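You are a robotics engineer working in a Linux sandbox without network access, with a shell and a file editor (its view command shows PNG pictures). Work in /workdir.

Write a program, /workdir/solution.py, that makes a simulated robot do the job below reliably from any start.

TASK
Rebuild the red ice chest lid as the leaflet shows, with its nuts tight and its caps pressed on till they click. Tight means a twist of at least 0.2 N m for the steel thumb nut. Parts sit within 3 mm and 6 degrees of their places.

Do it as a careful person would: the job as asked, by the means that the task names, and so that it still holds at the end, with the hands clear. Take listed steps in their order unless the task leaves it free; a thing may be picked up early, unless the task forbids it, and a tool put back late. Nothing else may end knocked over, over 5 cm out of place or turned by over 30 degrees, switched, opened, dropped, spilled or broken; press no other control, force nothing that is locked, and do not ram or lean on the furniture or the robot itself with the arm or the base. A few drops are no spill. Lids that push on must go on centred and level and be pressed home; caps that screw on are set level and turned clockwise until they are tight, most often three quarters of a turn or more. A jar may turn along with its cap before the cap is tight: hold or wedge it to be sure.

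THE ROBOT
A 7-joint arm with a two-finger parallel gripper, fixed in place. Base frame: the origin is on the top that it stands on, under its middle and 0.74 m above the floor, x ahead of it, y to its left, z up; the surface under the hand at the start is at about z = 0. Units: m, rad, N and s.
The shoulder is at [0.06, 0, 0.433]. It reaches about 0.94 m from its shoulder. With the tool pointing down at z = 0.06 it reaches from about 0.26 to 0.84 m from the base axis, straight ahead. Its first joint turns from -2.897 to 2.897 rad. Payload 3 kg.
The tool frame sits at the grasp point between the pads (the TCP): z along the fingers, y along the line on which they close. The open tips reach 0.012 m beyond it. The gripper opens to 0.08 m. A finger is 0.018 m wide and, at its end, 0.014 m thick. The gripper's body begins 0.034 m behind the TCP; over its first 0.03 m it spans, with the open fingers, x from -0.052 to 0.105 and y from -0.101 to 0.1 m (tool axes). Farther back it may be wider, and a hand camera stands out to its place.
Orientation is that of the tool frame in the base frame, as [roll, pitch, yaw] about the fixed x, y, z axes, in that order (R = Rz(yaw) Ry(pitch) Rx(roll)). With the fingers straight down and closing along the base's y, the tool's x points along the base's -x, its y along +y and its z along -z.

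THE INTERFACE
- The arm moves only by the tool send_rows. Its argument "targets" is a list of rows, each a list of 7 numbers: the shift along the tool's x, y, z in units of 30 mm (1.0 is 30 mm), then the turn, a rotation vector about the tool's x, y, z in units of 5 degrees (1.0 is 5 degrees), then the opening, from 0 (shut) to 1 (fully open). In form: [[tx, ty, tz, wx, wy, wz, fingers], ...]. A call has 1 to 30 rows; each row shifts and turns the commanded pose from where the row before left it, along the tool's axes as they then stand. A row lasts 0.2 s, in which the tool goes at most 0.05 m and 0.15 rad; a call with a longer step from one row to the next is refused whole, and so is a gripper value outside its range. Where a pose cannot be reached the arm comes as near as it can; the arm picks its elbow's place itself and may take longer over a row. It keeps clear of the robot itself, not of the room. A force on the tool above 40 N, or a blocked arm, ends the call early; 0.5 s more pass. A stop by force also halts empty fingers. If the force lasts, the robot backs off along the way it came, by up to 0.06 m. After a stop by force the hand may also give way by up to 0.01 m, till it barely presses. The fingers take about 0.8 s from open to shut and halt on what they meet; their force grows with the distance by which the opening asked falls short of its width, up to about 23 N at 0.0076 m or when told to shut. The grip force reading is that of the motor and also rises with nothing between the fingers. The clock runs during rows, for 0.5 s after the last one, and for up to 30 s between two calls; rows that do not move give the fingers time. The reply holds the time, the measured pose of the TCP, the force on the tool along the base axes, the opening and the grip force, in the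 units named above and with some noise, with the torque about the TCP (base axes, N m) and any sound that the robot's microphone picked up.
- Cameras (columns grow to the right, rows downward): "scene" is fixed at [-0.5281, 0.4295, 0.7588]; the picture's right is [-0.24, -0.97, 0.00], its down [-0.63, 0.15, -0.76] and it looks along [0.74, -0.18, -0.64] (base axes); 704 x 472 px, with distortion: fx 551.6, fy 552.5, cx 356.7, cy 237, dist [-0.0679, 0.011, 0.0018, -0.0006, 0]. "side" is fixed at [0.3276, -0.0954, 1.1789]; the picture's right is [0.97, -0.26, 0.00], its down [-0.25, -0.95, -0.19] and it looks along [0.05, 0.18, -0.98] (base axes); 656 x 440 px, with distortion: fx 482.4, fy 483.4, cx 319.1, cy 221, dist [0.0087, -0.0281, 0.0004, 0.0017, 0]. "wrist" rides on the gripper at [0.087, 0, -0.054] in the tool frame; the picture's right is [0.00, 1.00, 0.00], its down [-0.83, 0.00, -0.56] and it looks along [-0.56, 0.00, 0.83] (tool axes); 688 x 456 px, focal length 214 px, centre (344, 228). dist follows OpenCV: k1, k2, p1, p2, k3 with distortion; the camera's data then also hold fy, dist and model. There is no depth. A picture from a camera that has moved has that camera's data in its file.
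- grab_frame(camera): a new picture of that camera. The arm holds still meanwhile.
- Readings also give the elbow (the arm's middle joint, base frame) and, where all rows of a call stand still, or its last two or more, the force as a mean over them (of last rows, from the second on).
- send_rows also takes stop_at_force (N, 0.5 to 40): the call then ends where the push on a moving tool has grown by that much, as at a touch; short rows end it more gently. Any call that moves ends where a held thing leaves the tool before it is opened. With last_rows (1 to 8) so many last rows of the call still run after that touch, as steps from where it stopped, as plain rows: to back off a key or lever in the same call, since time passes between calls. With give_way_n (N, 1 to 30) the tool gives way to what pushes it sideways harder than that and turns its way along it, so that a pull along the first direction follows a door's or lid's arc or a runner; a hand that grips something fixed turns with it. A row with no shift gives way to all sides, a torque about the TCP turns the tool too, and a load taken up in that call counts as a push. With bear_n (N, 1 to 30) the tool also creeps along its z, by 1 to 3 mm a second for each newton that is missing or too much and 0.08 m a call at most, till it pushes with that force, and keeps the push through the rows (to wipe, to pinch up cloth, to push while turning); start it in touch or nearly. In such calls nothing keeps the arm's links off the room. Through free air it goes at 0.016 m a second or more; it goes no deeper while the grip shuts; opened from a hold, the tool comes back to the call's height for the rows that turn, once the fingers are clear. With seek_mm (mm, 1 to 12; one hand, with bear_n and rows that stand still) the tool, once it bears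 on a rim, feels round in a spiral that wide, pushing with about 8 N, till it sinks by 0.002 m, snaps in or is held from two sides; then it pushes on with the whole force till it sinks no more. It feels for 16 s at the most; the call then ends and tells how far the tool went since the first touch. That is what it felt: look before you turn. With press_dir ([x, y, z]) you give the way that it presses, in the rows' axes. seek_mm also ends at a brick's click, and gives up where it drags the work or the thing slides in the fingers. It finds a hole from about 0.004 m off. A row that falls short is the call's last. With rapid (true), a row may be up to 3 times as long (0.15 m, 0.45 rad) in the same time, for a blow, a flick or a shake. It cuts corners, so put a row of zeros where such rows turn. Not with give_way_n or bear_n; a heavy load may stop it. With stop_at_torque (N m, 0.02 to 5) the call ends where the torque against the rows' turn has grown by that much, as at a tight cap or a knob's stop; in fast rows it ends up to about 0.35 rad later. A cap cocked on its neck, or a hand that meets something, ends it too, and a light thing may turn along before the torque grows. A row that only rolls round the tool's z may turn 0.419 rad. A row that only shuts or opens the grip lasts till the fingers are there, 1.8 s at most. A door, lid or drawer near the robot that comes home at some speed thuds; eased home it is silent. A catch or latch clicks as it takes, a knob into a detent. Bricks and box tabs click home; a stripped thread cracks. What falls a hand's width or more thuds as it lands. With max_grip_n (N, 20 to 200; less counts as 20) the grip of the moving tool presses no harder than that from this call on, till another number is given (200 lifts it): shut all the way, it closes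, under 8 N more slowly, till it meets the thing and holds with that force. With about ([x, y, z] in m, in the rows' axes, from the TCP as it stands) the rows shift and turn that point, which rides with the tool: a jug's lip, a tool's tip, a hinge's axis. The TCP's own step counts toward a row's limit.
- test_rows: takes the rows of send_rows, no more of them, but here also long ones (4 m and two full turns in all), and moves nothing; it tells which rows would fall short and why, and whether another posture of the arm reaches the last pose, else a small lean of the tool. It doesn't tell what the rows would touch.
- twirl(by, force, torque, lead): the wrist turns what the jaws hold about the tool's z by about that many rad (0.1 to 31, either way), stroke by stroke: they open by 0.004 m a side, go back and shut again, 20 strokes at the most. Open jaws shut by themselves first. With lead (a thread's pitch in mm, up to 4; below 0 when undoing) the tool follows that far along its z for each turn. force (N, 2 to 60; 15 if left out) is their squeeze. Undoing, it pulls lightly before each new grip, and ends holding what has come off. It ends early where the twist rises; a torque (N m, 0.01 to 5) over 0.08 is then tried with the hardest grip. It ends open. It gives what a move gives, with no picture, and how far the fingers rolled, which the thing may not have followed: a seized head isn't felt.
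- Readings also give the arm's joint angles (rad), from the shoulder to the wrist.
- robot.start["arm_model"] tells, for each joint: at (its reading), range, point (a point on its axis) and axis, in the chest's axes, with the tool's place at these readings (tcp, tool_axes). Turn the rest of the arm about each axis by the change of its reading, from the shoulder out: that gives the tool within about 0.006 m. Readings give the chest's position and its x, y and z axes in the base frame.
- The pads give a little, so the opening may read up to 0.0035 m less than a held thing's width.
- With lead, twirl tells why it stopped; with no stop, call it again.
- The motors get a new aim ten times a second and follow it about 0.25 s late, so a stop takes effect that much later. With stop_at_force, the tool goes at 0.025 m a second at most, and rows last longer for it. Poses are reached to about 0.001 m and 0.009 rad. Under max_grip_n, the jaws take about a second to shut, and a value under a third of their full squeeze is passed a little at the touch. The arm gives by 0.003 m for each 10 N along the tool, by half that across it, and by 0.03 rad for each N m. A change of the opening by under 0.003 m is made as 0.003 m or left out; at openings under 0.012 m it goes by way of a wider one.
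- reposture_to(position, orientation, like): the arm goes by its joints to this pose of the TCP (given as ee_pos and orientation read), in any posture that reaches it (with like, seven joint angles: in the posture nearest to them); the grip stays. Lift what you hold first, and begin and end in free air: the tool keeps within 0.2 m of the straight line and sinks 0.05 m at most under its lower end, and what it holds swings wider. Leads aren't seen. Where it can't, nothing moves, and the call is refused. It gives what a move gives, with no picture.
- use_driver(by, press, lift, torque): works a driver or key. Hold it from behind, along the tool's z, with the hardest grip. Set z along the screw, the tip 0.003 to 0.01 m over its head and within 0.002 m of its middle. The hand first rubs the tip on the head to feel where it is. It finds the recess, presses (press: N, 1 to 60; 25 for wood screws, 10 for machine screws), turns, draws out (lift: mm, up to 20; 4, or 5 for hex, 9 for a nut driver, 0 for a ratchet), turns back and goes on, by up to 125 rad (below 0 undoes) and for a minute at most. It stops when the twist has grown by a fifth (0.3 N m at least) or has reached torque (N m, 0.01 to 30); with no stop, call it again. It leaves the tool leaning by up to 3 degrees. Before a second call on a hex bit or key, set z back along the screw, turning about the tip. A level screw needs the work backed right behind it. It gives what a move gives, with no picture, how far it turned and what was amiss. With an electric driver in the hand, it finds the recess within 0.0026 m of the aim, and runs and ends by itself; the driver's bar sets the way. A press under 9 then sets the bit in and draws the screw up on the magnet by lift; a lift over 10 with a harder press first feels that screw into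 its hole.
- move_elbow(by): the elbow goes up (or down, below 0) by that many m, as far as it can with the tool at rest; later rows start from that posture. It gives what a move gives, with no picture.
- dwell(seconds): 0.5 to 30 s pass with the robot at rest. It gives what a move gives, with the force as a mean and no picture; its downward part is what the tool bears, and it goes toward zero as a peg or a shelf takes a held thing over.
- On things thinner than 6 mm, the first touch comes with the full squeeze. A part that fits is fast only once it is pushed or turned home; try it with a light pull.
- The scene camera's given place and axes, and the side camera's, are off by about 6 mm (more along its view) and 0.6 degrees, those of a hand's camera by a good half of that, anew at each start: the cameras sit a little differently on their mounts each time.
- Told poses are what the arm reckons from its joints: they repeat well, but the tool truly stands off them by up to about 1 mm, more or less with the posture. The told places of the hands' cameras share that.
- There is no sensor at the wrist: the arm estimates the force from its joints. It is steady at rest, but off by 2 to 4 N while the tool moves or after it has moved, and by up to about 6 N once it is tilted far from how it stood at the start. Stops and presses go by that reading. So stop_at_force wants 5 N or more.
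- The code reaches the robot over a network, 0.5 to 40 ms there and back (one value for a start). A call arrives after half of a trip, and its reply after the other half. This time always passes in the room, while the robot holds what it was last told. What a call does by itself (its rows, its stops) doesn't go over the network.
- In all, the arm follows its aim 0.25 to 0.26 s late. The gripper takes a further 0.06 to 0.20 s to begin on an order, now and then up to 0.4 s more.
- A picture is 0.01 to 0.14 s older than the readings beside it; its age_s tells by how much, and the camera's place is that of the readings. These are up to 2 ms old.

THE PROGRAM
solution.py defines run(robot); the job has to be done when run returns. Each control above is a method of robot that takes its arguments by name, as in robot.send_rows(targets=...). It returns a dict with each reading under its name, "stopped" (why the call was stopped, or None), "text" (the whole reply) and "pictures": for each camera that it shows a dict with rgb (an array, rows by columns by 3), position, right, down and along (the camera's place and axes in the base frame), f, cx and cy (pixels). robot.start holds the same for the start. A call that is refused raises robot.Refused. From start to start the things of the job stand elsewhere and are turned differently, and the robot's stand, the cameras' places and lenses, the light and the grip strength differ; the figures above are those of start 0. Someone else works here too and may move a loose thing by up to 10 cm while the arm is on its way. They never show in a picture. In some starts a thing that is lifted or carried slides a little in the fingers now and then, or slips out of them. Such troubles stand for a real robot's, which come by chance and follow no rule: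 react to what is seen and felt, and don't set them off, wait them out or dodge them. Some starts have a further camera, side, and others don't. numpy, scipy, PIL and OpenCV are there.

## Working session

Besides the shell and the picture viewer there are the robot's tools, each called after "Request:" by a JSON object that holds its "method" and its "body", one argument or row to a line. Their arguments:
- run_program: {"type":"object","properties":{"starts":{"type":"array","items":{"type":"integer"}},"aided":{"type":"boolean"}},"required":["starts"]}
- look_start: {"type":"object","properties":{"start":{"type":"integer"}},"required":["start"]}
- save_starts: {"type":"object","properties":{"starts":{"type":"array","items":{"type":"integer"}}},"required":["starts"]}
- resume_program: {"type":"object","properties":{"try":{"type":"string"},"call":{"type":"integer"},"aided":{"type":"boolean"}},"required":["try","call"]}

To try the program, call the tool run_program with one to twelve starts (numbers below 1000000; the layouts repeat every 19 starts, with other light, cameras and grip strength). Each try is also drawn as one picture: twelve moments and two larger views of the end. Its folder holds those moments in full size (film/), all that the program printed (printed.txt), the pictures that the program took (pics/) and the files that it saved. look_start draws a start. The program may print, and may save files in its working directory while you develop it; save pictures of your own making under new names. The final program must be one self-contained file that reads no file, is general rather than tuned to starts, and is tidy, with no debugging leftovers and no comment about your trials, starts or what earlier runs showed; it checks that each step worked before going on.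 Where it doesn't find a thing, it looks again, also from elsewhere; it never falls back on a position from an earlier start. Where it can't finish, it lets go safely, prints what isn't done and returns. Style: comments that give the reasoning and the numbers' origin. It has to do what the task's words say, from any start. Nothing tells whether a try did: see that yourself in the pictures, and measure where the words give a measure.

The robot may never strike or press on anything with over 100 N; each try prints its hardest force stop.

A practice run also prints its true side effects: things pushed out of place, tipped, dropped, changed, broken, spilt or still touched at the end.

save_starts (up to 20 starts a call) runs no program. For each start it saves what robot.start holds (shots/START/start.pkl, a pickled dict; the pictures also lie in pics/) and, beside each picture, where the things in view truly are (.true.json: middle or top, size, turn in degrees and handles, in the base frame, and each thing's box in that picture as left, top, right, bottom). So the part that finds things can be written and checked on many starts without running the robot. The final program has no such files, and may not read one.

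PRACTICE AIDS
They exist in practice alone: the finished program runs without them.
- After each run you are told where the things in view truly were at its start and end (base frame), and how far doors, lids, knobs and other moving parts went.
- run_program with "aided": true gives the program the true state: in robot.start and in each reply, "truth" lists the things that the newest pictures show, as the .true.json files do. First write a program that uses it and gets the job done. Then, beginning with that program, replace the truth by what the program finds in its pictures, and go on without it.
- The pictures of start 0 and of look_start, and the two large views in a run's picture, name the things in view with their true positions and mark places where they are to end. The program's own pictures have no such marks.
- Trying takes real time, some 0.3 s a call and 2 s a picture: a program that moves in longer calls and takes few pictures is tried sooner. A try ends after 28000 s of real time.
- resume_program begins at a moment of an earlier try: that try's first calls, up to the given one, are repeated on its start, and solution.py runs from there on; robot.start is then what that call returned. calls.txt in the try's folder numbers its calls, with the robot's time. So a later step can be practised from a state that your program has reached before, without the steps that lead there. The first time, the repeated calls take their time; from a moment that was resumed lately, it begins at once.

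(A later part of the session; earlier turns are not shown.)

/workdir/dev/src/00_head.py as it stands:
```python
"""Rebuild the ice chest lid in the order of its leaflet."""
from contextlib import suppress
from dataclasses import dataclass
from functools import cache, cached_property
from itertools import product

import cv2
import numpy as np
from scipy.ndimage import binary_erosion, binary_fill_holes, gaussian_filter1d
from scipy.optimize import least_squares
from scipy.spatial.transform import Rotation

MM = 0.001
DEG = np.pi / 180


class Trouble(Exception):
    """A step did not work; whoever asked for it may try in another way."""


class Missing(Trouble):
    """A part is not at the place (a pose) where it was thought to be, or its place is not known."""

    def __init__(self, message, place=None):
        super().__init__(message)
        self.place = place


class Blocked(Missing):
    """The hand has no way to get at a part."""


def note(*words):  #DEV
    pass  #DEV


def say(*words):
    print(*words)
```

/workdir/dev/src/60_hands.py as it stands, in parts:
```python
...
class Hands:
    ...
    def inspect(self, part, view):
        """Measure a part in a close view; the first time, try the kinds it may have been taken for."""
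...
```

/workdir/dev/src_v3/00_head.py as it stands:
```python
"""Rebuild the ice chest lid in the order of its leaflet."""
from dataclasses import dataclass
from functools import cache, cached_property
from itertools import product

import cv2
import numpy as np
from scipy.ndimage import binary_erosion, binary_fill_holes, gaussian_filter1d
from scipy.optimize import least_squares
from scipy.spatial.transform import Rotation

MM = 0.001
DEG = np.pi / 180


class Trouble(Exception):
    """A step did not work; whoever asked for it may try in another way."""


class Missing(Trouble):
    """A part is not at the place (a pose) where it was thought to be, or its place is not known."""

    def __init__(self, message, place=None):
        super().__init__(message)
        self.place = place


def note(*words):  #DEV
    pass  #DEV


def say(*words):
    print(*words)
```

```bash
cd /workdir; sed -n 1,250p dev/src/70_job.py
```

```text
# ---------------------------------------------------------------------------
# The leaflet's steps.
# ---------------------------------------------------------------------------

PLATE_TOP = DECK + 8 * MM    # of a hinge leaf or the latch catch on the deck
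FLANGE_TOP = DECK + 4 * MM   # of the liner's ends
PITCH = 1 * MM               # of the studs' thread
THREAD = 5.7 * MM            # a nut that rests on its stud has this far to go

# The leaflet's order, with each part's seat in the shell's frame.
STEPS = ([Part("long foam" if length > 0.08 else "short foam", shift(x, 0, POCKET_FLOOR)) for x, length in POCKETS]
         + [Part(kind, shift(*stud, DECK)) for kind, stud in zip(("hinge", "hinge", "latch"), STUDS)]
         + [Part("nut", shift(*stud, PLATE_TOP)) for stud in STUDS]
         + [Part("liner", shift(z=DECK))]
         + [Part("cap", shift(*post, FLANGE_TOP)) for post in POSTS])


@dataclass
class Fit:
    """How a kind of part goes into its seat. Heights are in mm above the seat."""
    touch: float     # it first meets its pocket, stud or posts here,
    short: float     # is let go here,
    entered: float   # or here at the highest;
    face: float      # then the fingertips press on a face this high,
    fingers: float   # this far apart,
    force: float     # with this force (N)


FOAM_FIT, PLATE_FIT = Fit(18, 3.5, 9, 30.5, 20, 6), Fit(17, 0, 4, 8, 12, 8)
FITS = {"long foam": FOAM_FIT, "short foam": FOAM_FIT, "hinge": PLATE_FIT, "latch": PLATE_FIT,
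        "nut": Fit(9, THREAD / MM, 8, 18, 12, 6), "liner": Fit(17, 0, 12, 31, 0, 10), "cap": Fit(13, 3, 8, 17, 0, 25)}


class Job:
    def __init__(self, robot):
        self.bench = Bench()
        self.arm = Arm(robot, self.bench.obstacles)
        self.eyes = Eyes(self.arm, self.bench)
        self.hands = Hands(self.arm, self.bench, self.eyes)

    # -- planning --

    def placed(self, seat):
        """The part in its seat, in the base frame."""
        return seat.within(self.bench.shell)

    def plan_mount(self, seat, held_pose, grip):
        """The cheapest Way that brings a part, held like this, to where it is let go; or None."""
        pose, prices = self.placed(seat).pose @ shift(z=FITS[seat.kind].short * MM), 0.0
        places = [pose @ turn(z=yaw) for yaw in np.arange(0, 2 * np.pi - 0.01, PERIOD[seat.kind] or 15 * DEG)]
        if seat.kind == "nut":   # only an upright hand with 40 degrees of room can turn it
            if held_pose[2, 2] > -0.99:
                return None
            boxes, opening = self.bench.obstacles(), grip.width + 8 * MM
            postures, costs = self.arm.postures([[place @ inverse(held_pose)] for place in places], opening, boxes)
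            rooms = [sum(self.arm.rolling_room(q, opening, boxes)) if np.isfinite(cost) else 0
                     for q, cost in zip(postures, costs)]
            prices = np.array([8 / min(room, 29) if room >= 4 else np.inf for room in rooms])
        return self.hands.plan_place(places, Part(seat.kind, held_pose), grip, prices)

    def onward(self, seat):
        """For Hands.plan_pick: what it costs to get to a seat with a part in a grip."""
        known = {}

        def cost(grip):
            key = tuple((grip.held if PERIOD[seat.kind] else grip.held[:, 2:]).round(3).ravel())
            if key not in known:
                way = self.plan_mount(seat, grip.held, grip)
                known[key] = way.cost if way else Hands.REGRIP
            return known[key]
        return cost

    def hardship(self, shell):
        """The cost of the worst seat, were the shell in this pose."""
        bench, worst = self.bench, 0.0
        before = bench.shell, bench.mounted, bench.loose
        try:
            for count, seat in enumerate(STEPS):
                bench.shell, bench.mounted, bench.loose = shell, STEPS[:count], []
                onward, best = self.onward(seat), Hands.REGRIP
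                for grip in sorted(grips_for(seat.kind), key=lambda grip: grip.price):
                    if best > max(worst, grip.price + 0.5) and grip.price < 3:
                        best = min(best, grip.price + onward(grip))
                note("hardship", seat.kind, round(best, 1))
                worst = max(worst, best)
                if worst >= Hands.REGRIP:
                    break
        finally:
            bench.shell, bench.mounted, bench.loose = before
        return worst

    def onward_to(self, kind, places, prices=0.0):
        """For Hands.plan_pick: what it costs to set the whole shell or lid down in one of the places."""
        def cost(grip):
            way = self.hands.plan_place(places, Part(kind, grip.held), grip, prices)
            return way.cost if way else Hands.REGRIP
        return cost

    def choose_site(self):
        """A place for the shell where the hand gets at every seat, with the fewest parts in the way."""
        bench = self.bench
        places = self.hands.free_places("shell", np.arange(0, 360, 45) * DEG, bench.obstacles(*bench.loose), 0.02)
        work = carry(places, np.c_[np.vstack([STUDS, POSTS]), np.full(7, 0.1)])
        cramped = np.min([box.distance(work) for box in bench.furniture() + STAND], (0, 2))
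        stretch = np.abs(np.linalg.norm(work[..., :2] - AXIS, axis=-1) - 0.5).max(1)
        brink = carry(inverse(bench.frame), work)[..., 1].min(1) - bench.bounds[1]
        spots = np.array([part.pose[:3, 3] for part in bench.loose])
        sizes = np.array([part.shape.radius for part in bench.loose])
        blocking = np.array([Part("shell", place).box(0.015).distance(spots) < sizes for place in places])
        price = (blocking @ (1 + 20 * sizes) + 60 * np.maximum(0, 0.125 - cramped) + 60 * np.maximum(0, stretch - 0.18)
                 + 20 * np.maximum(0, 0.1 - brink) + np.linalg.norm(places[:, :2, 3] - bench.nest[:2, 3], axis=1))
        home = self.onward_to("lid", *self.landings())
        loose, bench.loose = bench.loose, []
        try:
            for place in places[np.argsort(price)[:20]]:
                moves = ((Part("shell", bench.nest), self.onward_to("shell", [place])), (Part("lid", place), home))
                reaches = (self.hands.plan_pick(*move) for move in moves)
                note("site", (inverse(bench.frame) @ place)[:2, 3], heading(inverse(bench.frame) @ place) / DEG)
                if all(reach and reach.way.cost < Hands.REGRIP for reach in reaches) and self.hardship(place) < 4:
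                    return place
        finally:
            bench.loose = loose
        raise Trouble("there is no place where the arm can work on the shell")

    def plan_push(self, side):
        """The Way by which the shut fingers push the lid into its nest from a side, or None.

        `side` is a unit vector in the nest's frame. The fingertips pass just over the 12 mm cleat,
        from 45 mm out to 2 mm beyond where the opposite cleat stops the lid.
        """
        bench, paths = self.bench, []
        inward, outward = np.arctan2(-side[1], -side[0]) / DEG, bench.nest[:3, :3] @ side
        for along, (yaw, tilt) in product((0, -20, 20), ((0, 30), (0, 15), (0, 0), (0, 43), (180, 0), (180, -15))):
            lead = TIP * abs(np.sin(tilt * DEG)) + FINGER * np.cos(tilt * DEG)
            x, y, _ = side * (SHELL_SIZE + lead - 3 * MM) / MM + np.cross(side, (0, 0, along))
            end = bench.nest @ Grip(x, y, 15, inward + yaw, 0, 0, tilt).pose
            paths.append([shift(*outward * 0.045 + (0, 0, Hands.LIFT)) @ end, shift(*outward * 0.045) @ end, end])
        boxes = bench.furniture() + [box for seat in STEPS for box in seat.within(bench.nest @ shift(z=0.016)).boxes()]
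        postures, costs = self.arm.postures(paths, 0, boxes)
        costs += 100 * np.maximum(0, 12 * MM - self.arm.hand_gap(np.array(paths)[:, -1], 0, [], table=False))
        best = np.argmin(costs + np.arange(len(costs)) / 20)
        return Way(costs[best], np.array(paths[best]), postures[best]) if np.isfinite(costs[best]) else None

    def landings(self):
        """Places, with prices, in which the lid rests on two cleats and can be pushed off them."""
        xs, ys = ([sign for sign in (-1, 1) if self.plan_push(sign * axis)] for axis in np.eye(3)[:2])
        offsets = np.array([(x * off, y * off, 9) for x, y, off in product(xs, ys, (8, 16, 26))]).reshape(-1, 3) * MM
        return [self.bench.nest @ shift(*offset) for offset in offsets], 10 * np.abs(offsets[:, 0])

    # -- fetching --

    def candidates(self, kind):
        """The likeliest parts of a kind; failing those, unchecked ones that may have been taken amiss."""
        bench = self.bench
        if kind in WHOLE:
            return [Part(kind, bench.shell, 1.0)]
        parts = sorted([part for part in bench.loose if part.kind == kind], key=lambda part: -part.merit)
        parts = parts[:NEEDED[kind] - sum(part.kind == kind for part in bench.mounted)]
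        rivals = next(rivals for rivals in RIVALS if kind in rivals)
        return parts or [part for part in bench.loose if part.kind in rivals and part.merit < 1]

    def plan_fetch(self, kind, onward):
        """The cheapest Reach for a part of a kind, once whatever blocks it is out of the way."""
        hands, bench = self.hands, self.bench
        for _ in range(12):
            if not (parts := self.candidates(kind)):
                break
            reaches = [reach for part in parts
                       if (reach := hands.plan_pick(part, onward if part.kind == kind else lambda grip: 0.0))]
            reach = min(reaches, key=lambda reach: reach.way.cost, default=None)
            if reach and reach.part.kind == kind:
                return reach
            if reach:
                self.arm.travel(reach.way.poses[0], reach.way.posture)
                hands.inspect(reach.part, self.eyes.snap())
                continue
            reach = next(filter(None, (hands.plan_pick(part, onward, bench.loose) for part in parts)), None)
            if not ((reach and hands.make_way(reach)) or any(map(hands.drag, parts))):
                raise Missing(f"no {kind} can be reached", parts[0].pose)
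        raise Missing(f"no {kind} was found")

    def fetch(self, seat):
        """Get a part into the hand; gives the Way to its seat."""
        hands = self.hands
        for _ in range(3):
            onward = self.onward(seat)
            hands.take(lambda: self.plan_fetch(seat.kind, onward))
            if way := self.plan_mount(seat, self.bench.held.pose, hands.grip):
                return way
            hands.put_aside(onward)
        raise Trouble(f"the {seat.kind}'s seat is out of reach")

    # -- mounting --

    def line_up(self, seat, way):
        """Bring the held part over its seat. Gives the tool's pose in which it is to be let go."""
        bench = self.bench
        for _ in range(2):
            self.hands.bring(way)
            shell = bench.shell_in(self.eyes.snap(), self.placed(seat).pose[:3, 3])
            if shell is not None:
                change = shell @ inverse(bench.shell)
                return change @ way.poses[-1], change
            self.hands.carefully(self.hands.back_out())
            self.eyes.follow_shell()
            way = self.plan_mount(seat, bench.held.pose, self.hands.grip)
            if way is None:
                raise Trouble(f"the {seat.kind}'s seat is out of reach")
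        self.hands.bring(way)
        return way.poses[-1], np.eye(4)

    def insert(self, kind, goal):
        """Lower the held part into its seat; if it catches, push harder and then feel for the way in."""
        arm, hands, fit = self.arm, self.hands, FITS[kind]

        def height():
            hands.carefully()
            note("down", (arm.pose[:3, 3] - goal[:3, 3]) / MM)
            return (arm.pose[2, 3] - goal[2, 3]) / MM

        above = min((fit.touch - fit.short + 4) * MM, arm.aim[2, 3] - goal[2, 3])
        hands.carefully(arm.move(shift(z=above) @ goal, step=0.015))
        end = goal if kind == "cap" or "foam" in kind else shift(z=-1.5 * MM) @ goal
        arm.move(end, step=0.003, stop_at_force=Hands.TOUCH)
        if height() > 1.5:
            arm.move(shift(z=2 * MM) @ arm.aim)
            arm.move(end, step=0.003, stop_at_force=10)
        for radius in (3, 6):
            if height() > 2:
                arm.call("send_rows", targets=[[0] * 6 + [arm.fingers / WIDE]] * 5, bear_n=10, seek_mm=radius,
                         press_dir=(-arm.pose[2, :3]).tolist())
                arm.aim = arm.pose
        if not -6 < height() < fit.entered - fit.short:
            raise Trouble(f"the {kind} did not go into its seat")

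    def press(self, part, force):
        """Press on a part with the fingertips; gives how far it stands above its seat, in mm."""
        arm, fit = self.arm, FITS[part.kind]
        top = carry(part.pose, [(0, 0, fit.face * MM)])[0]
        lowest = carry(arm.aim, [(-FINGER * np.clip(arm.aim[2, 0] / 0.1, -1, 1), 0, TIP)])[0]
        clear = shift(z=top[2] + (fit.entered + 3) * MM - lowest[2]) @ arm.aim
        # As near the middle of the face as the robot's stand allows.
        starts = np.array([shift(*(top - lowest)[:2] * share) @ clear for share in (1, 0.75, 0.5, 0.25, 0)])
        start = starts[np.argmax(np.append(arm.hand_gap(starts[:-1], fit.fingers * MM, []) > 0, True))]
        arm.move(clear)
        arm.set_fingers(fit.fingers * MM)
        arm.move(start)
        goal = shift(z=-(fit.entered + 3) * MM) @ start
        # The arm gives by 0.3 mm for each newton, so the rows have to aim that much deeper.
        for _ in range(2):
```

```bash
cd /workdir; sed -n 251,480p dev/src/70_job.py; cat dev/src/80_run.py dev/tail_log.py dev/tail_run.py
```

```text
            arm.move(shift(z=-(0.4 * force - 0.4) * MM) @ goal, step=0.002, stop_at_force=force)
            height = (arm.pose[2, 3] - goal[2, 3]) / MM
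            note("pressed", (arm.pose[:3, 3] - goal[:3, 3]) / MM)
            if height < 1.8:
                break
            force *= 1.4
        arm.move(clear)
        return height

    def turning_room(self, opening):
        """How far the hand can roll back and forth round a nut, 290 degrees in all at most."""
        arm, step, ends = self.arm, 10 * DEG, []
        for way, count in zip((-1, 1), arm.rolling_room(arm.joints, opening, self.bench.obstacles())):
            low, high = 0, count + 1   # the robot knows best where its own body stops it
            while high - low > 1:
                middle = count if high > count else (low + high) // 2
                low, high = (middle, high) if arm.can_roll(way * middle * step) else (low, middle)
            ends.append(way * low * step)
        excess = max(0, ends[1] - ends[0] - 290 * DEG)
        return ends[0] + excess / 2, ends[1] - excess / 2

    def shell_turned(self, stud):
        """Whether a new picture shows the shell turned clockwise about a stud."""
        bench, view, pivot = self.bench, self.eyes.snap(), shift(*stud)
        for angle in np.arange(0, -22, -7) * DEG:
            fit = EdgeFit([view], bench.shell_edges, pivot @ turn(z=angle) @ inverse(pivot) @ bench.shell,
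                          (2 * MM, 2 * MM, 0.5 * MM, 0, 0, 4 * DEG), bright=True, pivot=pivot)
            if fit.support > 0.7 and fit.count > 15:
                note("turned", round(fit.support, 2), fit.count, heading(inverse(bench.shell) @ fit.pose) / DEG)
                if heading(inverse(bench.shell) @ fit.pose) > -2.5 * DEG:
                    return False
                bench.shell = shift(z=-fit.pose[2, 3]) @ fit.pose
                return True
        note("turned?", round(fit.support, 2), fit.count)
        return False

    def screw_down(self, goal):
        """Turn the nut stroke by stroke until it is tight.

        It seats after 5.7 to 7 turns, as the thread takes up to a turn to catch. From then on the
        fingers slip on it, at 0.3 to 0.5 N m, or a shell that stands free turns along, at about as
        much. Such a shell is therefore watched after every 10 degrees of the last turns.
        """
        arm, hands, bench = self.arm, self.hands, self.bench
        opening, start = hands.grip.width + 8 * MM, arm.aim
        back, forth = self.turning_room(opening)
        note("room", back / DEG, forth / DEG)
        if forth - back < 25 * DEG:
            arm.vain.append(goal)
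            raise Trouble("the hand has no room to turn the nut")
        hands.hold(None)
        free, nearly = apart(bench.shell, bench.nest) > 0.02, THREAD / PITCH - 0.3
        angle, turns, twists, tight = 0.0, 0.0, 0, False

        def roll_to(target, sink=0.0, **options):
            nonlocal angle
            stopped = arm.roll(target - angle, sink, **options)
            if stopped:   # rows turn one way only, so the angle lies between the two ends
                low = min(angle, target) - 0.3
                target = low + (heading(inverse(start) @ arm.aim) - low) % (2 * np.pi)
            angle = target
            return stopped

        for _ in range(150):
            arm.set_fingers(opening)
            roll_to(back, arm.aim[2, 3] - goal[2, 3] + min(turns * PITCH, THREAD - 1 * MM))
            hands.shut("nut")
            if not hands.feels("nut", hands.grip):
                raise Missing("the nut came off its stud", arm.pose)
            stopped = None
            while angle < forth - 1 * DEG and not (stopped or tight):
                before, step = angle, max(10 * DEG, (nearly - turns) * 2 * np.pi) if free else np.inf
                stopped = roll_to(min(forth, angle + step), stop_at_torque=0.3)
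                turns += (angle - before) / (2 * np.pi)
                tight = free and (stopped or turns > nearly) and self.shell_turned(goal[:3, 3])
            # The joints' friction can pass for a twist in one stroke, and a weak grip may never show one.
            twists = twists + 1 if stopped else 0
            note("turns", round(turns, 2), twists)
            if tight or (turns > nearly + 1.6 and twists > 1) or turns > nearly + 3:
                break
        else:
            raise Trouble("the nut would not turn")
        arm.set_fingers(opening)
        roll_to(0.0)

    def is_seated(self, seat, views):
        """Whether the pictures show the part in its seat, to the task's 3 mm and 6 degrees."""
        bench, part = self.bench, self.placed(seat)
        deck = Box(SHELL_SIZE * (-1, -1, 0), SHELL_SIZE - (0, 0, 1 * MM), bench.shell)
        fit = fit_part(views, part, 4 * MM, [deck])
        change = inverse(part.pose) @ fit.pose
        note("verify", seat.kind, round(fit.support, 2), fit.count, change[:2, 3] / MM, heading(change) / DEG)
        return fit.support > 0.45 and fit.count > 15 and apart(fit.pose, part.pose) < 3 * MM and abs(heading(change)) < 6 * DEG

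    def install(self, seat, way):
        arm, hands, bench = self.arm, self.hands, self.bench
        goal, change = self.line_up(seat, way)
        self.insert(seat.kind, goal)
        part = self.placed(seat).within(change)
        part.pose[:2, 3] += (arm.pose[:2, 3] - goal[:2, 3]) * (apart(arm.pose, goal) > 1.5 * MM)
        if seat.kind == "nut":
            self.screw_down(goal)
        else:
            hands.let_go()
        snaps = arm.snaps
        height = self.press(part, FITS[seat.kind].force)
        arm.set_fingers(hands.grip.width + 6 * MM)
        hands.back_out()
        if abs(height) > 3 and arm.snaps == snaps:
            raise Missing(f"the {seat.kind} stands {height:.0f} mm off its seat", part.pose)
        bench.mounted.append(seat)
        if seat.kind == "nut" or not self.is_seated(seat, [self.eyes.snap()]):
            views = self.eyes.follow_shell()
            if not self.is_seated(seat, views):
                pose = self.placed(seat).pose
                if not self.is_seated(seat, self.eyes.look_round(pose[:3, 3], pose[None, :3, 3], (0.12, 0.12))):
                    bench.mounted.remove(seat)
                    raise Missing(f"the {seat.kind} does not show in its seat", pose)

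    # -- moving the whole --

    def move_whole(self, kind, places, prices=0.0):
        """Carry the shell or the lid to the handiest of the places; gives that place."""
        hands = self.hands
        hands.take(lambda: self.plan_fetch(kind, self.onward_to(kind, places, prices)))
        way = hands.plan_place(places, self.bench.held, hands.grip, prices)
        if way is None:
            raise Trouble(f"the {kind}'s place is out of reach")
        hands.set_down(way, Part(kind, places[way.choice]))
        return places[way.choice]

    def push_home(self, landing):
        """Push the lid off the two cleats that it has landed on, and see that it lies in its nest."""
        arm, hands, bench = self.arm, self.hands, self.bench
        offset = (inverse(bench.nest) @ landing)[:3, 3]
        arm.set_fingers(0)
        for axis in (1, 0):
            way = self.plan_push(np.sign(offset) * np.eye(3)[axis])
            if way is None:
                raise Trouble("the lid cannot be pushed into its nest")
            arm.travel(way.poses[0], way.posture)
            hands.way_out = list(way.poses[-2::-1])
            if arm.move(way.poses[1], stop_at_force=10):
                raise Trouble("the fingers did not get down beside the lid")
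            arm.move(way.poses[2], step=0.004, stop_at_force=18)
            hands.back_out()
        arm.set_fingers(WIDE)
        views = self.eyes.look_round((*bench.nest[:2, 3], DECK), carry(bench.nest, RIM[::4, 0]), (0.17, 0.17))
        fit = EdgeFit(views, bench.shell_edges, bench.nest, (3 * MM, 3 * MM, 6 * MM, 3 * DEG, 2 * DEG, 1 * DEG), bright=True)
        note("home", round(fit.support, 2), fit.count, fit.change * fit.spread / MM)
        if fit.support < 0.6 or differ(fit.pose, bench.nest) > 5 * MM:
            raise Trouble("the lid does not lie in its nest")
        bench.shell = bench.nest

    # -- the job as a whole --

    def recover(self, trouble):
        """Get the hand free and empty, and look for whatever has gone astray."""
        arm, hands, bench = self.arm, self.hands, self.bench
        held, lost = bench.held, trouble.place if isinstance(trouble, Missing) else None
        if held and not hands.feels(held.kind, hands.grip):
            lost = arm.pose @ held.pose
            hands.hold(None)
        hands.back_out()
        if bench.held:
            hands.carefully()
            seat = next((seat for seat in STEPS if seat.kind == held.kind and seat not in bench.mounted), None)
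            hands.put_aside(self.onward(seat) if seat else lambda grip: 0.0)
        elif held and held.kind in WHOLE:
            arm.set_fingers(WIDE)
            bench.shell = level(*lost[:2, 3], heading(lost))
            self.eyes.follow_shell()
        elif lost is not None:
            arm.set_fingers(WIDE)
            self.eyes.search(lost[:3, 3])
        elif isinstance(trouble, Missing):
            arm.set_fingers(WIDE)
            self.eyes.survey([])

    def persist(self, step, tries=10):
        """Do a step, and after any trouble tidy up and try again."""
        trouble = None
        for _ in range(tries):
            try:
                if trouble:
                    self.recover(trouble)
                return step()
            except Trouble as caught:
                trouble = caught
                say(f"{trouble}; trying again")
        raise trouble

    def mount(self, seat):
        self.persist(lambda: self.install(seat, self.fetch(seat)))

    def endangered(self):
        """The small parts that the hand could hardly get at once the lid has grown."""
        bench = self.bench
        near = [part for part in bench.loose if not PERIOD[part.kind] and apart(part.pose, bench.shell) < 0.25]
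        bench.mounted = STEPS
        reaches = [self.hands.plan_pick(part, ignoring=bench.loose) for part in near]
        bench.mounted = []
        return [part for part, reach in zip(near, reaches) if reach is None or reach.way.cost > 3]

    def rebuild(self):
        """Follow the leaflet. Where the robot's stand overhangs the nest, the work is done beside it."""
        bench, hands = self.bench, self.hands
        self.eyes.find_shell()
        self.eyes.survey(self.eyes.views)
        bench.reserved.append(Part("lid", bench.nest).box(0.04))
        cramped = self.hardship(bench.nest) >= Hands.REGRIP
        if cramped:
            site = self.choose_site()
            area = Part("lid", site).box(0.015)
            bench.reserved.append(area)
            self.persist(lambda: hands.clear([], [part for part in bench.loose
                                                  if area.distance(part.pose[:3, 3]) < part.shape.radius]))
            self.persist(lambda: self.move_whole("shell", [site]))
            self.persist(self.eyes.follow_shell)
        self.persist(lambda: hands.clear([], self.endangered()))
        for seat in STEPS:
            self.mount(seat)
        if cramped:
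            landing = self.persist(lambda: self.move_whole("lid", *self.landings()))
            self.persist(lambda: self.push_home(landing), 4)

    def finish(self):
        """Leave the hand empty, open and well clear of the work."""
        arm, hands, bench = self.arm, self.hands, self.bench
        hands.back_out()
        if bench.held and hands.feels(bench.held.kind, hands.grip):
            hands.put_aside()
        hands.hold(None)
        arm.set_fingers(WIDE)
        if bench.shell is not None:
            poses = self.eyes.aims((*bench.shell[:2, 3], DECK), (0.32,))
            self.eyes.look(poses, np.maximum(poses[:, 2, 3] - 0.18, 0))

    def undone(self):
        left = [seat.kind for seat in STEPS if seat not in self.bench.mounted]
        if self.bench.shell is not None and apart(self.bench.shell, self.bench.nest) > 0.01:
            left.append("the lid back in its nest")
        return left


def run(robot):
    job = Job(robot)
    try:
        job.rebuild()
    except Trouble as trouble:
        print(f"Stopped, because {trouble}. Not done: {', '.join(job.undone()) or 'the last check'}.")
    else:
        print("The lid is rebuilt.")
    try:
        job.finish()
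    except Trouble as trouble:
        print(f"The hand could not withdraw: {trouble}.")
class Logged:
    """Development only."""
    PLAIN = ("t", "ee_pos", "orientation", "force", "mean force", "ft_torque", "opening", "gripper_force", "joint angles", "elbow", "chest position", "chest axes", "joints allow a turn about the tool's z of")
    def __init__(self, robot):
        self.r = robot; self.start = robot.start; self.Refused = robot.Refused; self.n = 0
        self.f = open("log.txt", "w"); self.pics = []; self.last = robot.start; self.truth = robot.start.get("truth")
        global say, LOG, note
        np.set_printoptions(suppress=True, precision=2, linewidth=200)
        note = lambda *w: self.note('#', *w)
        LOG = self
        def say(*w):
            print(*w); self.note("## ", *w)
    def note(self, *w):
        print(*w, file=self.f, flush=True)
    def __getattr__(self, name):
        def call(**k):
            self.n += 1
            short = {a: (np.round(np.sum(b, 0)[:6] * [30, 30, 30, 5, 5, 5], 1).tolist() + [round(b[-1][6] * 80, 1), len(b)] if a == "targets" else np.round(b, 3).tolist() if isinstance(b, (list, float)) else b) for a, b in k.items() if a not in ("like", "orientation")}
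            try:
                r = getattr(self.r, name)(**k)
            except self.Refused as e:
                self.note(self.n, name, k if name == "reposture_to" else short, "REFUSED", e); raise
            if name == "grab_frame":
                self.truth = r.get("truth"); self.note(self.n, name, "pic", len(self.pics))
                self.pics.append(dict(n=self.n, truth=self.truth, reading={a: self.last[a] for a in ("ee_pos", "orientation", "opening")}, held=(lambda h: h and (h.kind, h.pose))(self.__dict__.get("job") and self.job.bench.held), shell=self.__dict__.get("job") and self.job.bench.shell))
            elif "ee_pos" in r:
                self.last = r
                extra = " | ".join(l for l in r["text"].split("\n") if l and l.split(":")[0] not in self.PLAIN)
                self.note(self.n, f"t{r['t']:.0f}", name, *short.values(), "->", r["ee_pos"], "F", r.get("mean force", r["force"]), "T", r["ft_torque"], "op", r["opening"], r["gripper_force"], *(["q", np.round(r["joint angles"], 2).tolist()] if name == "reposture_to" else []), "<<" + extra + ">>" if extra else "")
            else:
                self.note(self.n, name, *short.values(), r["text"][:200])
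            job = self.__dict__.get("job")
            if job and job.bench.held and r.get("truth") and "ee_pos" in r:
                held = job.bench.held
                T = shift(*r["ee_pos"]); T[:3, :3] = Rotation.from_euler("xyz", r["orientation"]).as_matrix()
                c = (T @ held.box().frame)[:3, 3]
                ts = [t for t in r["truth"] if held.kind.split()[0] in t["name"]]
                if ts:
                    t = min(ts, key=lambda t: np.linalg.norm(t["centre"] - c))
                    self.note("   inhand", (T[:3, :3].T @ (t["centre"] - c) / MM).round(1), "yaw", round(wrap(t["yaw"] * DEG - heading(T @ held.pose), np.pi) / DEG, 1), "tilt", t["tilt"])
            return r
        return call


_run, _init, _mount = run, Job.__init__, Job.mount
def run(robot):
    import pickle, time, traceback
    robot = Logged(robot)
    def init(self, r):
        _init(self, r); robot.job = self
    def mount(self, seat):
        note("=====", seat.kind, "cpu", round(time.process_time()))
        _mount(self, seat)
        for t in robot.truth or []:
            c = carry(inverse(self.placed(seat).pose), [t["centre"]])[0]
            if np.linalg.norm(c) < 0.03 and seat.kind.split()[0] in t["name"]: note("TRUTH", t["name"], c / MM, t["yaw"], t["tilt"], t["foot_top_z"])
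    Job.__init__, Job.mount = init, mount
    try:
        _run(robot)
    except Exception:
        note(traceback.format_exc()); raise
    finally:
        job = robot.job
        pickle.dump(dict(pics=robot.pics, mount=job.eyes.mount, shell=job.bench.shell, deck=job.eyes.deck_colour, lens=job.eyes.lens.pose), open("state.pkl", "wb"))
```

```bash
cd /workdir/dev; cat ed.py; python3 - <<'EOF'
from ed import sub, between
J='src/70_job.py'; R='src/80_run.py'; B='src/50_bench.py'; H='src/60_hands.py'; D='src/00_head.py'
import inspect, ed
print(inspect.getsource(ed))
EOF
cat t_pick.py t_lay.py; ls; ls ../runs
```

```text
def sub(path, old, new, count=1):
    path='/workdir/dev/src/'+path if not path.startswith('/') else path
    s=open(path).read()
    assert s.count(old)>=1, (path, old)
    open(path,'w').write(s.replace(old,new,count))
def between(path, a, b, new):
    path='/workdir/dev/src/'+path
    s=open(path).read(); i=s.index(a); j=s.index(b,i) if b else len(s)
    open(path,'w').write(s[:i]+new+s[j:])
def sub(path, old, new, count=1):
    path='/workdir/dev/src/'+path if not path.startswith('/') else path
    s=open(path).read()
    assert s.count(old)>=1, (path, old)
    open(path,'w').write(s.replace(old,new,count))
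def between(path, a, b, new):
    path='/workdir/dev/src/'+path
    s=open(path).read(); i=s.index(a); j=s.index(b,i) if b else len(s)
    open(path,'w').write(s[:i]+new+s[j:])

from t_lay import *
import sol
class R:
    class Refused(Exception): pass
LEAF={14:(-0.015,0.335,0),15:(0.023,0.317,0),0:(-0.015,0.329,0),1:(0.006,0.338,0),3:(-0.003,0.336,0),4:(0.01,0.336,0),6:(-0.067,0.316,3),9:(-0.042,0.317,0),10:(0.01,0.333,-1),17:(-0.022,0.334,0),18:(-0.005,0.331,0)}
def world(n):
    r=R(); r.start=pickle.load(open(f'/workdir/shots/{n}/start.pkl','rb')); pose=LAY[n]
    job=Job(r); b=job.bench; b.frame=b.nest=b.shell=level(pose[0],pose[1],pose[2]*DEG); b.bounds=[0.62,-0.375,0.43]
    x,y,a=LEAF.get(n,(0,0.332,0)); b.leaflet=b.frame@level(x,y,a*DEG)@shift(y=-0.0965)
    b.loose=[Part(KIND[t['name']],true_pose(t),1) for t in things(n) if t['name'] in KIND]
    X,Y=np.meshgrid(b.LINE,b.LINE); b.wood=(X<0.62)&(X>-0.8)&(Y>-0.375)&(Y<0.43)
    return job
def desc(r):
    g=r.grip; T=g.pose; a=T[:3,:3].T@g.axis
    return f"{r.part.kind} r={np.linalg.norm(r.part.pose[:2,3]-AXIS):.2f} cost={r.way.cost:.1f} price={g.price:.1f} lean={np.degrees(np.arccos(-T[2,2])):.0f} span={g.span*1e3:.0f}/{g.width*1e3:.0f} q3={r.way.posture[2]:.1f} q5={r.way.posture[4]:.1f} q6={r.way.posture[5]:.1f}"
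if __name__=='__main__':
  for n in map(int,sys.argv[1:]):
    job=world(n); b=job.bench; out=[]; t0=time.time()
    h=job.hardship(b.nest); out.append(f"hardship {h:.1f} {time.time()-t0:.0f}s")
    if h>=Hands.REGRIP:
        sol.note=lambda *w: out.append(' '.join(map(str,w))) if w[0]=='site' else None
        try:
            site=job.choose_site(); sh=Part("shell",b.shell); on=job.onward_to("shell",[site]); r=job.hands.plan_pick(sh,on); r2=job.hands.plan_pick(sh,on,b.loose); out.append(f"site {time.time()-t0:.0f}s {r and desc(r)} | {desc(r2)} lift {carry(inverse(b.shell),r2.lift.poses[:,:3,3]).round(3).tolist()}")
            area=Part("lid",site).box(0.015); out.append("clear "+str([p.kind for p in b.loose if area.distance(p.pose[:3,3])<p.shape.radius]))
            b.loose=[p for p in b.loose if area.distance(p.pose[:3,3])>=p.shape.radius]
            b.shell=site; l=b.loose; b.loose=[]; L=job.landings(); out.append(str([((inverse(b.nest)@x)[:2,3]*1e3).round().tolist() for x in L[0]])); r=job.hands.plan_pick(Part("lid",b.shell),job.onward_to("lid",*L)); out.append(desc(r))
            w=job.hands.plan_place(L[0],Part("lid",r.grip.held),r.grip,L[1]); out.append(f"landing {((inverse(b.nest)@L[0][w.choice])[:2,3]*1e3).round()} way {carry(inverse(b.nest),w.poses[:,:3,3]).round(3).tolist()}"); b.loose=l
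        except Trouble as e: out.append(str(e))
        sol.note=lambda *w: None
    t0=time.time()
    for p in job.endangered():
        r=job.hands.plan_pick(p); out.append(f"endangered {p.kind} {p.pose[:2,3].round(3)} {r and desc(r)} standgap {r and job.arm.hand_gap(r.way.poses[-1:],r.opening,[],table=False)[0]*1e3} {time.time()-t0:.0f}s")
    for seat in STEPS:
        t0=time.time(); onward=job.onward(seat)
        parts=[p for p in b.loose if p.kind==seat.kind]
        if not parts: b.mounted.append(seat); continue
        plans=[pl for p in parts if (pl:=job.hands.plan_pick(p,onward))]
        if not plans:
            p=parts[0]; pl=job.hands.plan_pick(p,onward,b.loose)
            out.append(f"!!{seat.kind}@{(inverse(b.frame)@p.pose)[:2,3].round(3)} r={np.linalg.norm(p.pose[:2,3]-AXIS):.2f} ignoring: {pl and desc(pl)} drag: {PERIOD[p.kind] and (w:=job.hands.plan_drag(p)) and (inverse(b.frame)[:3,:3]@(w.poses[3]-w.poses[1])[:3,3]).round(3)} {time.time()-t0:.0f}s"); b.loose.remove(p)
        else:
            pl=min(plans,key=lambda i:i.way.cost); b.loose.remove(pl.part)
            if pl.way.cost>3 or time.time()-t0>10: out.append(desc(pl)+f" {time.time()-t0:.0f}s")
        b.mounted.append(seat)
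    print(n,*out,sep='\n     ',flush=True)
from data import *
import json
LAY={0:(0.21,0.26,0),1:(0.39,-0.26,180),2:(0.438,-0.071,-45),8:(0.403,-0.035,-45),10:(0.26,-0.31,-90),18:(0.26,-0.26,-90),3:(0.01,0.26,0),5:(0.19,0.177,-45),6:(0.26,0.09,-90),7:(0.26,-0.01,-90)}
for a,bs in {0:(9,12,16),1:(4,),2:(11,13,14,15),10:(17,)}.items():
    for b in bs: LAY[b]=LAY[a]
def things(n):
    T={}
    for f in glob.glob(f'/workdir/shots/{n}/pics/*.true.json'):
        d=json.load(open(f))
        for t in (d if isinstance(d,list) else d['things']): T[(t['name'],tuple(t['centre']))]=t
    return list(T.values())
if __name__=='__main__':
    ims=[]
    for n in range(19):
        S=level(*LAY[n][:2],LAY[n][2]*DEG); im=np.full((330,440,3),255,np.uint8)
        def px(P): 
            q=carry(inverse(S),P); return np.c_[(q[:,0]+0.47)*400,(0.45-q[:,1])*400].astype(np.int32)
        def poly(box,c,t=1): cv2.polylines(im,[cv2.convexHull(px(box.corners()))],True,c,t)
        poly(PLATE,(0,0,0),2); poly(Box(SHELL_SIZE*(-1,-1,0),SHELL_SIZE,S),(0,0,200),2); poly(Box((-0.39,-0.375,0),(0.62,0.43,0),S),(150,150,150))
        for r in (0.2,0.77): cv2.circle(im,tuple(px([(0.06,0,0)])[0].tolist()),int(r*400),(0,160,0))
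        names=[]
        for t in things(n):
            s=np.array(t['size'])/2; c={'long foam block':(255,120,0),'short foam block':(255,200,0),'steel thumb nut':(0,150,255),'press cap':(200,0,200)}.get(t['name'],(60,60,60))
            if t['name'] not in KIND and t['name'] not in('lid shell','lid leaflet'): names.append((t['name'],carry(inverse(S),[t['centre']])[0,:2].round(2).tolist())); c=(0,0,255)
            poly(Box(-s,s,level(*t['centre'][:2],t['yaw']*DEG)),c,2 if t['name'] in KIND else 1)
        print(n,sum(t['name'] in KIND for t in things(n)),names)
        cv2.putText(im,str(n),(5,25),0,0.9,(0,0,0),2); ims.append(im)
    ims.append(ims[0]*0+255)
    cv2.imwrite('/tmp/lay.png',np.vstack([np.hstack(ims[i:i+4]) for i in range(0,20,4)]))
base0.py
build.sh
cam.py
coarse0.py
crops.py
data.py
ed.py
fit0.py
inhand.py
lg.sh
ln.sh
m1.py
m2.py
m3.py
mont.py
pp.py
show.py
sol.py
src
src_v2
src_v3
t_5.py
t_cal.py
t_carve.py
t_close.py
t_det.py
t_dims.py
t_far.py
t_feas.py
t_foam.py
t_held.py
t_held2.py
t_held3.py
t_lay.py
t_leaf.py
t_leaf2.py
t_leaf3.py
t_liner.py
t_liner2.py
t_near.py
t_near2.py
t_nut.py
t_pick.py
t_shell.py
t_stray.py
tail_log.py
tail_run.py
tail_survey.py
twist.py
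wallview.py
x.py
x_cap.py
x_carry.py
x_drag.py
x_nut.py
002_start17
003_start17
004_start17
005_start17
006_start7
007_start1
008_start17
008_start3
009_start3
010_start19
010_start20
010_start21
010_start22
010_start24
010_start25
010_start26
010_start27
011_start17
012_start17
013_start17
014_start17
015_start17
016_start29
017_start29
017_start38
017_start39
017_start40
017_start42
017_start46
017_start49
017_start56
018_start46
019_start46
020_start58
020_start64
021_start1
021_start12
021_start13
021_start2
021_start4
021_start7
021_start9
022_start1
022_start10
022_start11
022_start12
022_start13
022_start15
022_start2
022_start3
022_start5
022_start6
022_start7
022_start9
```

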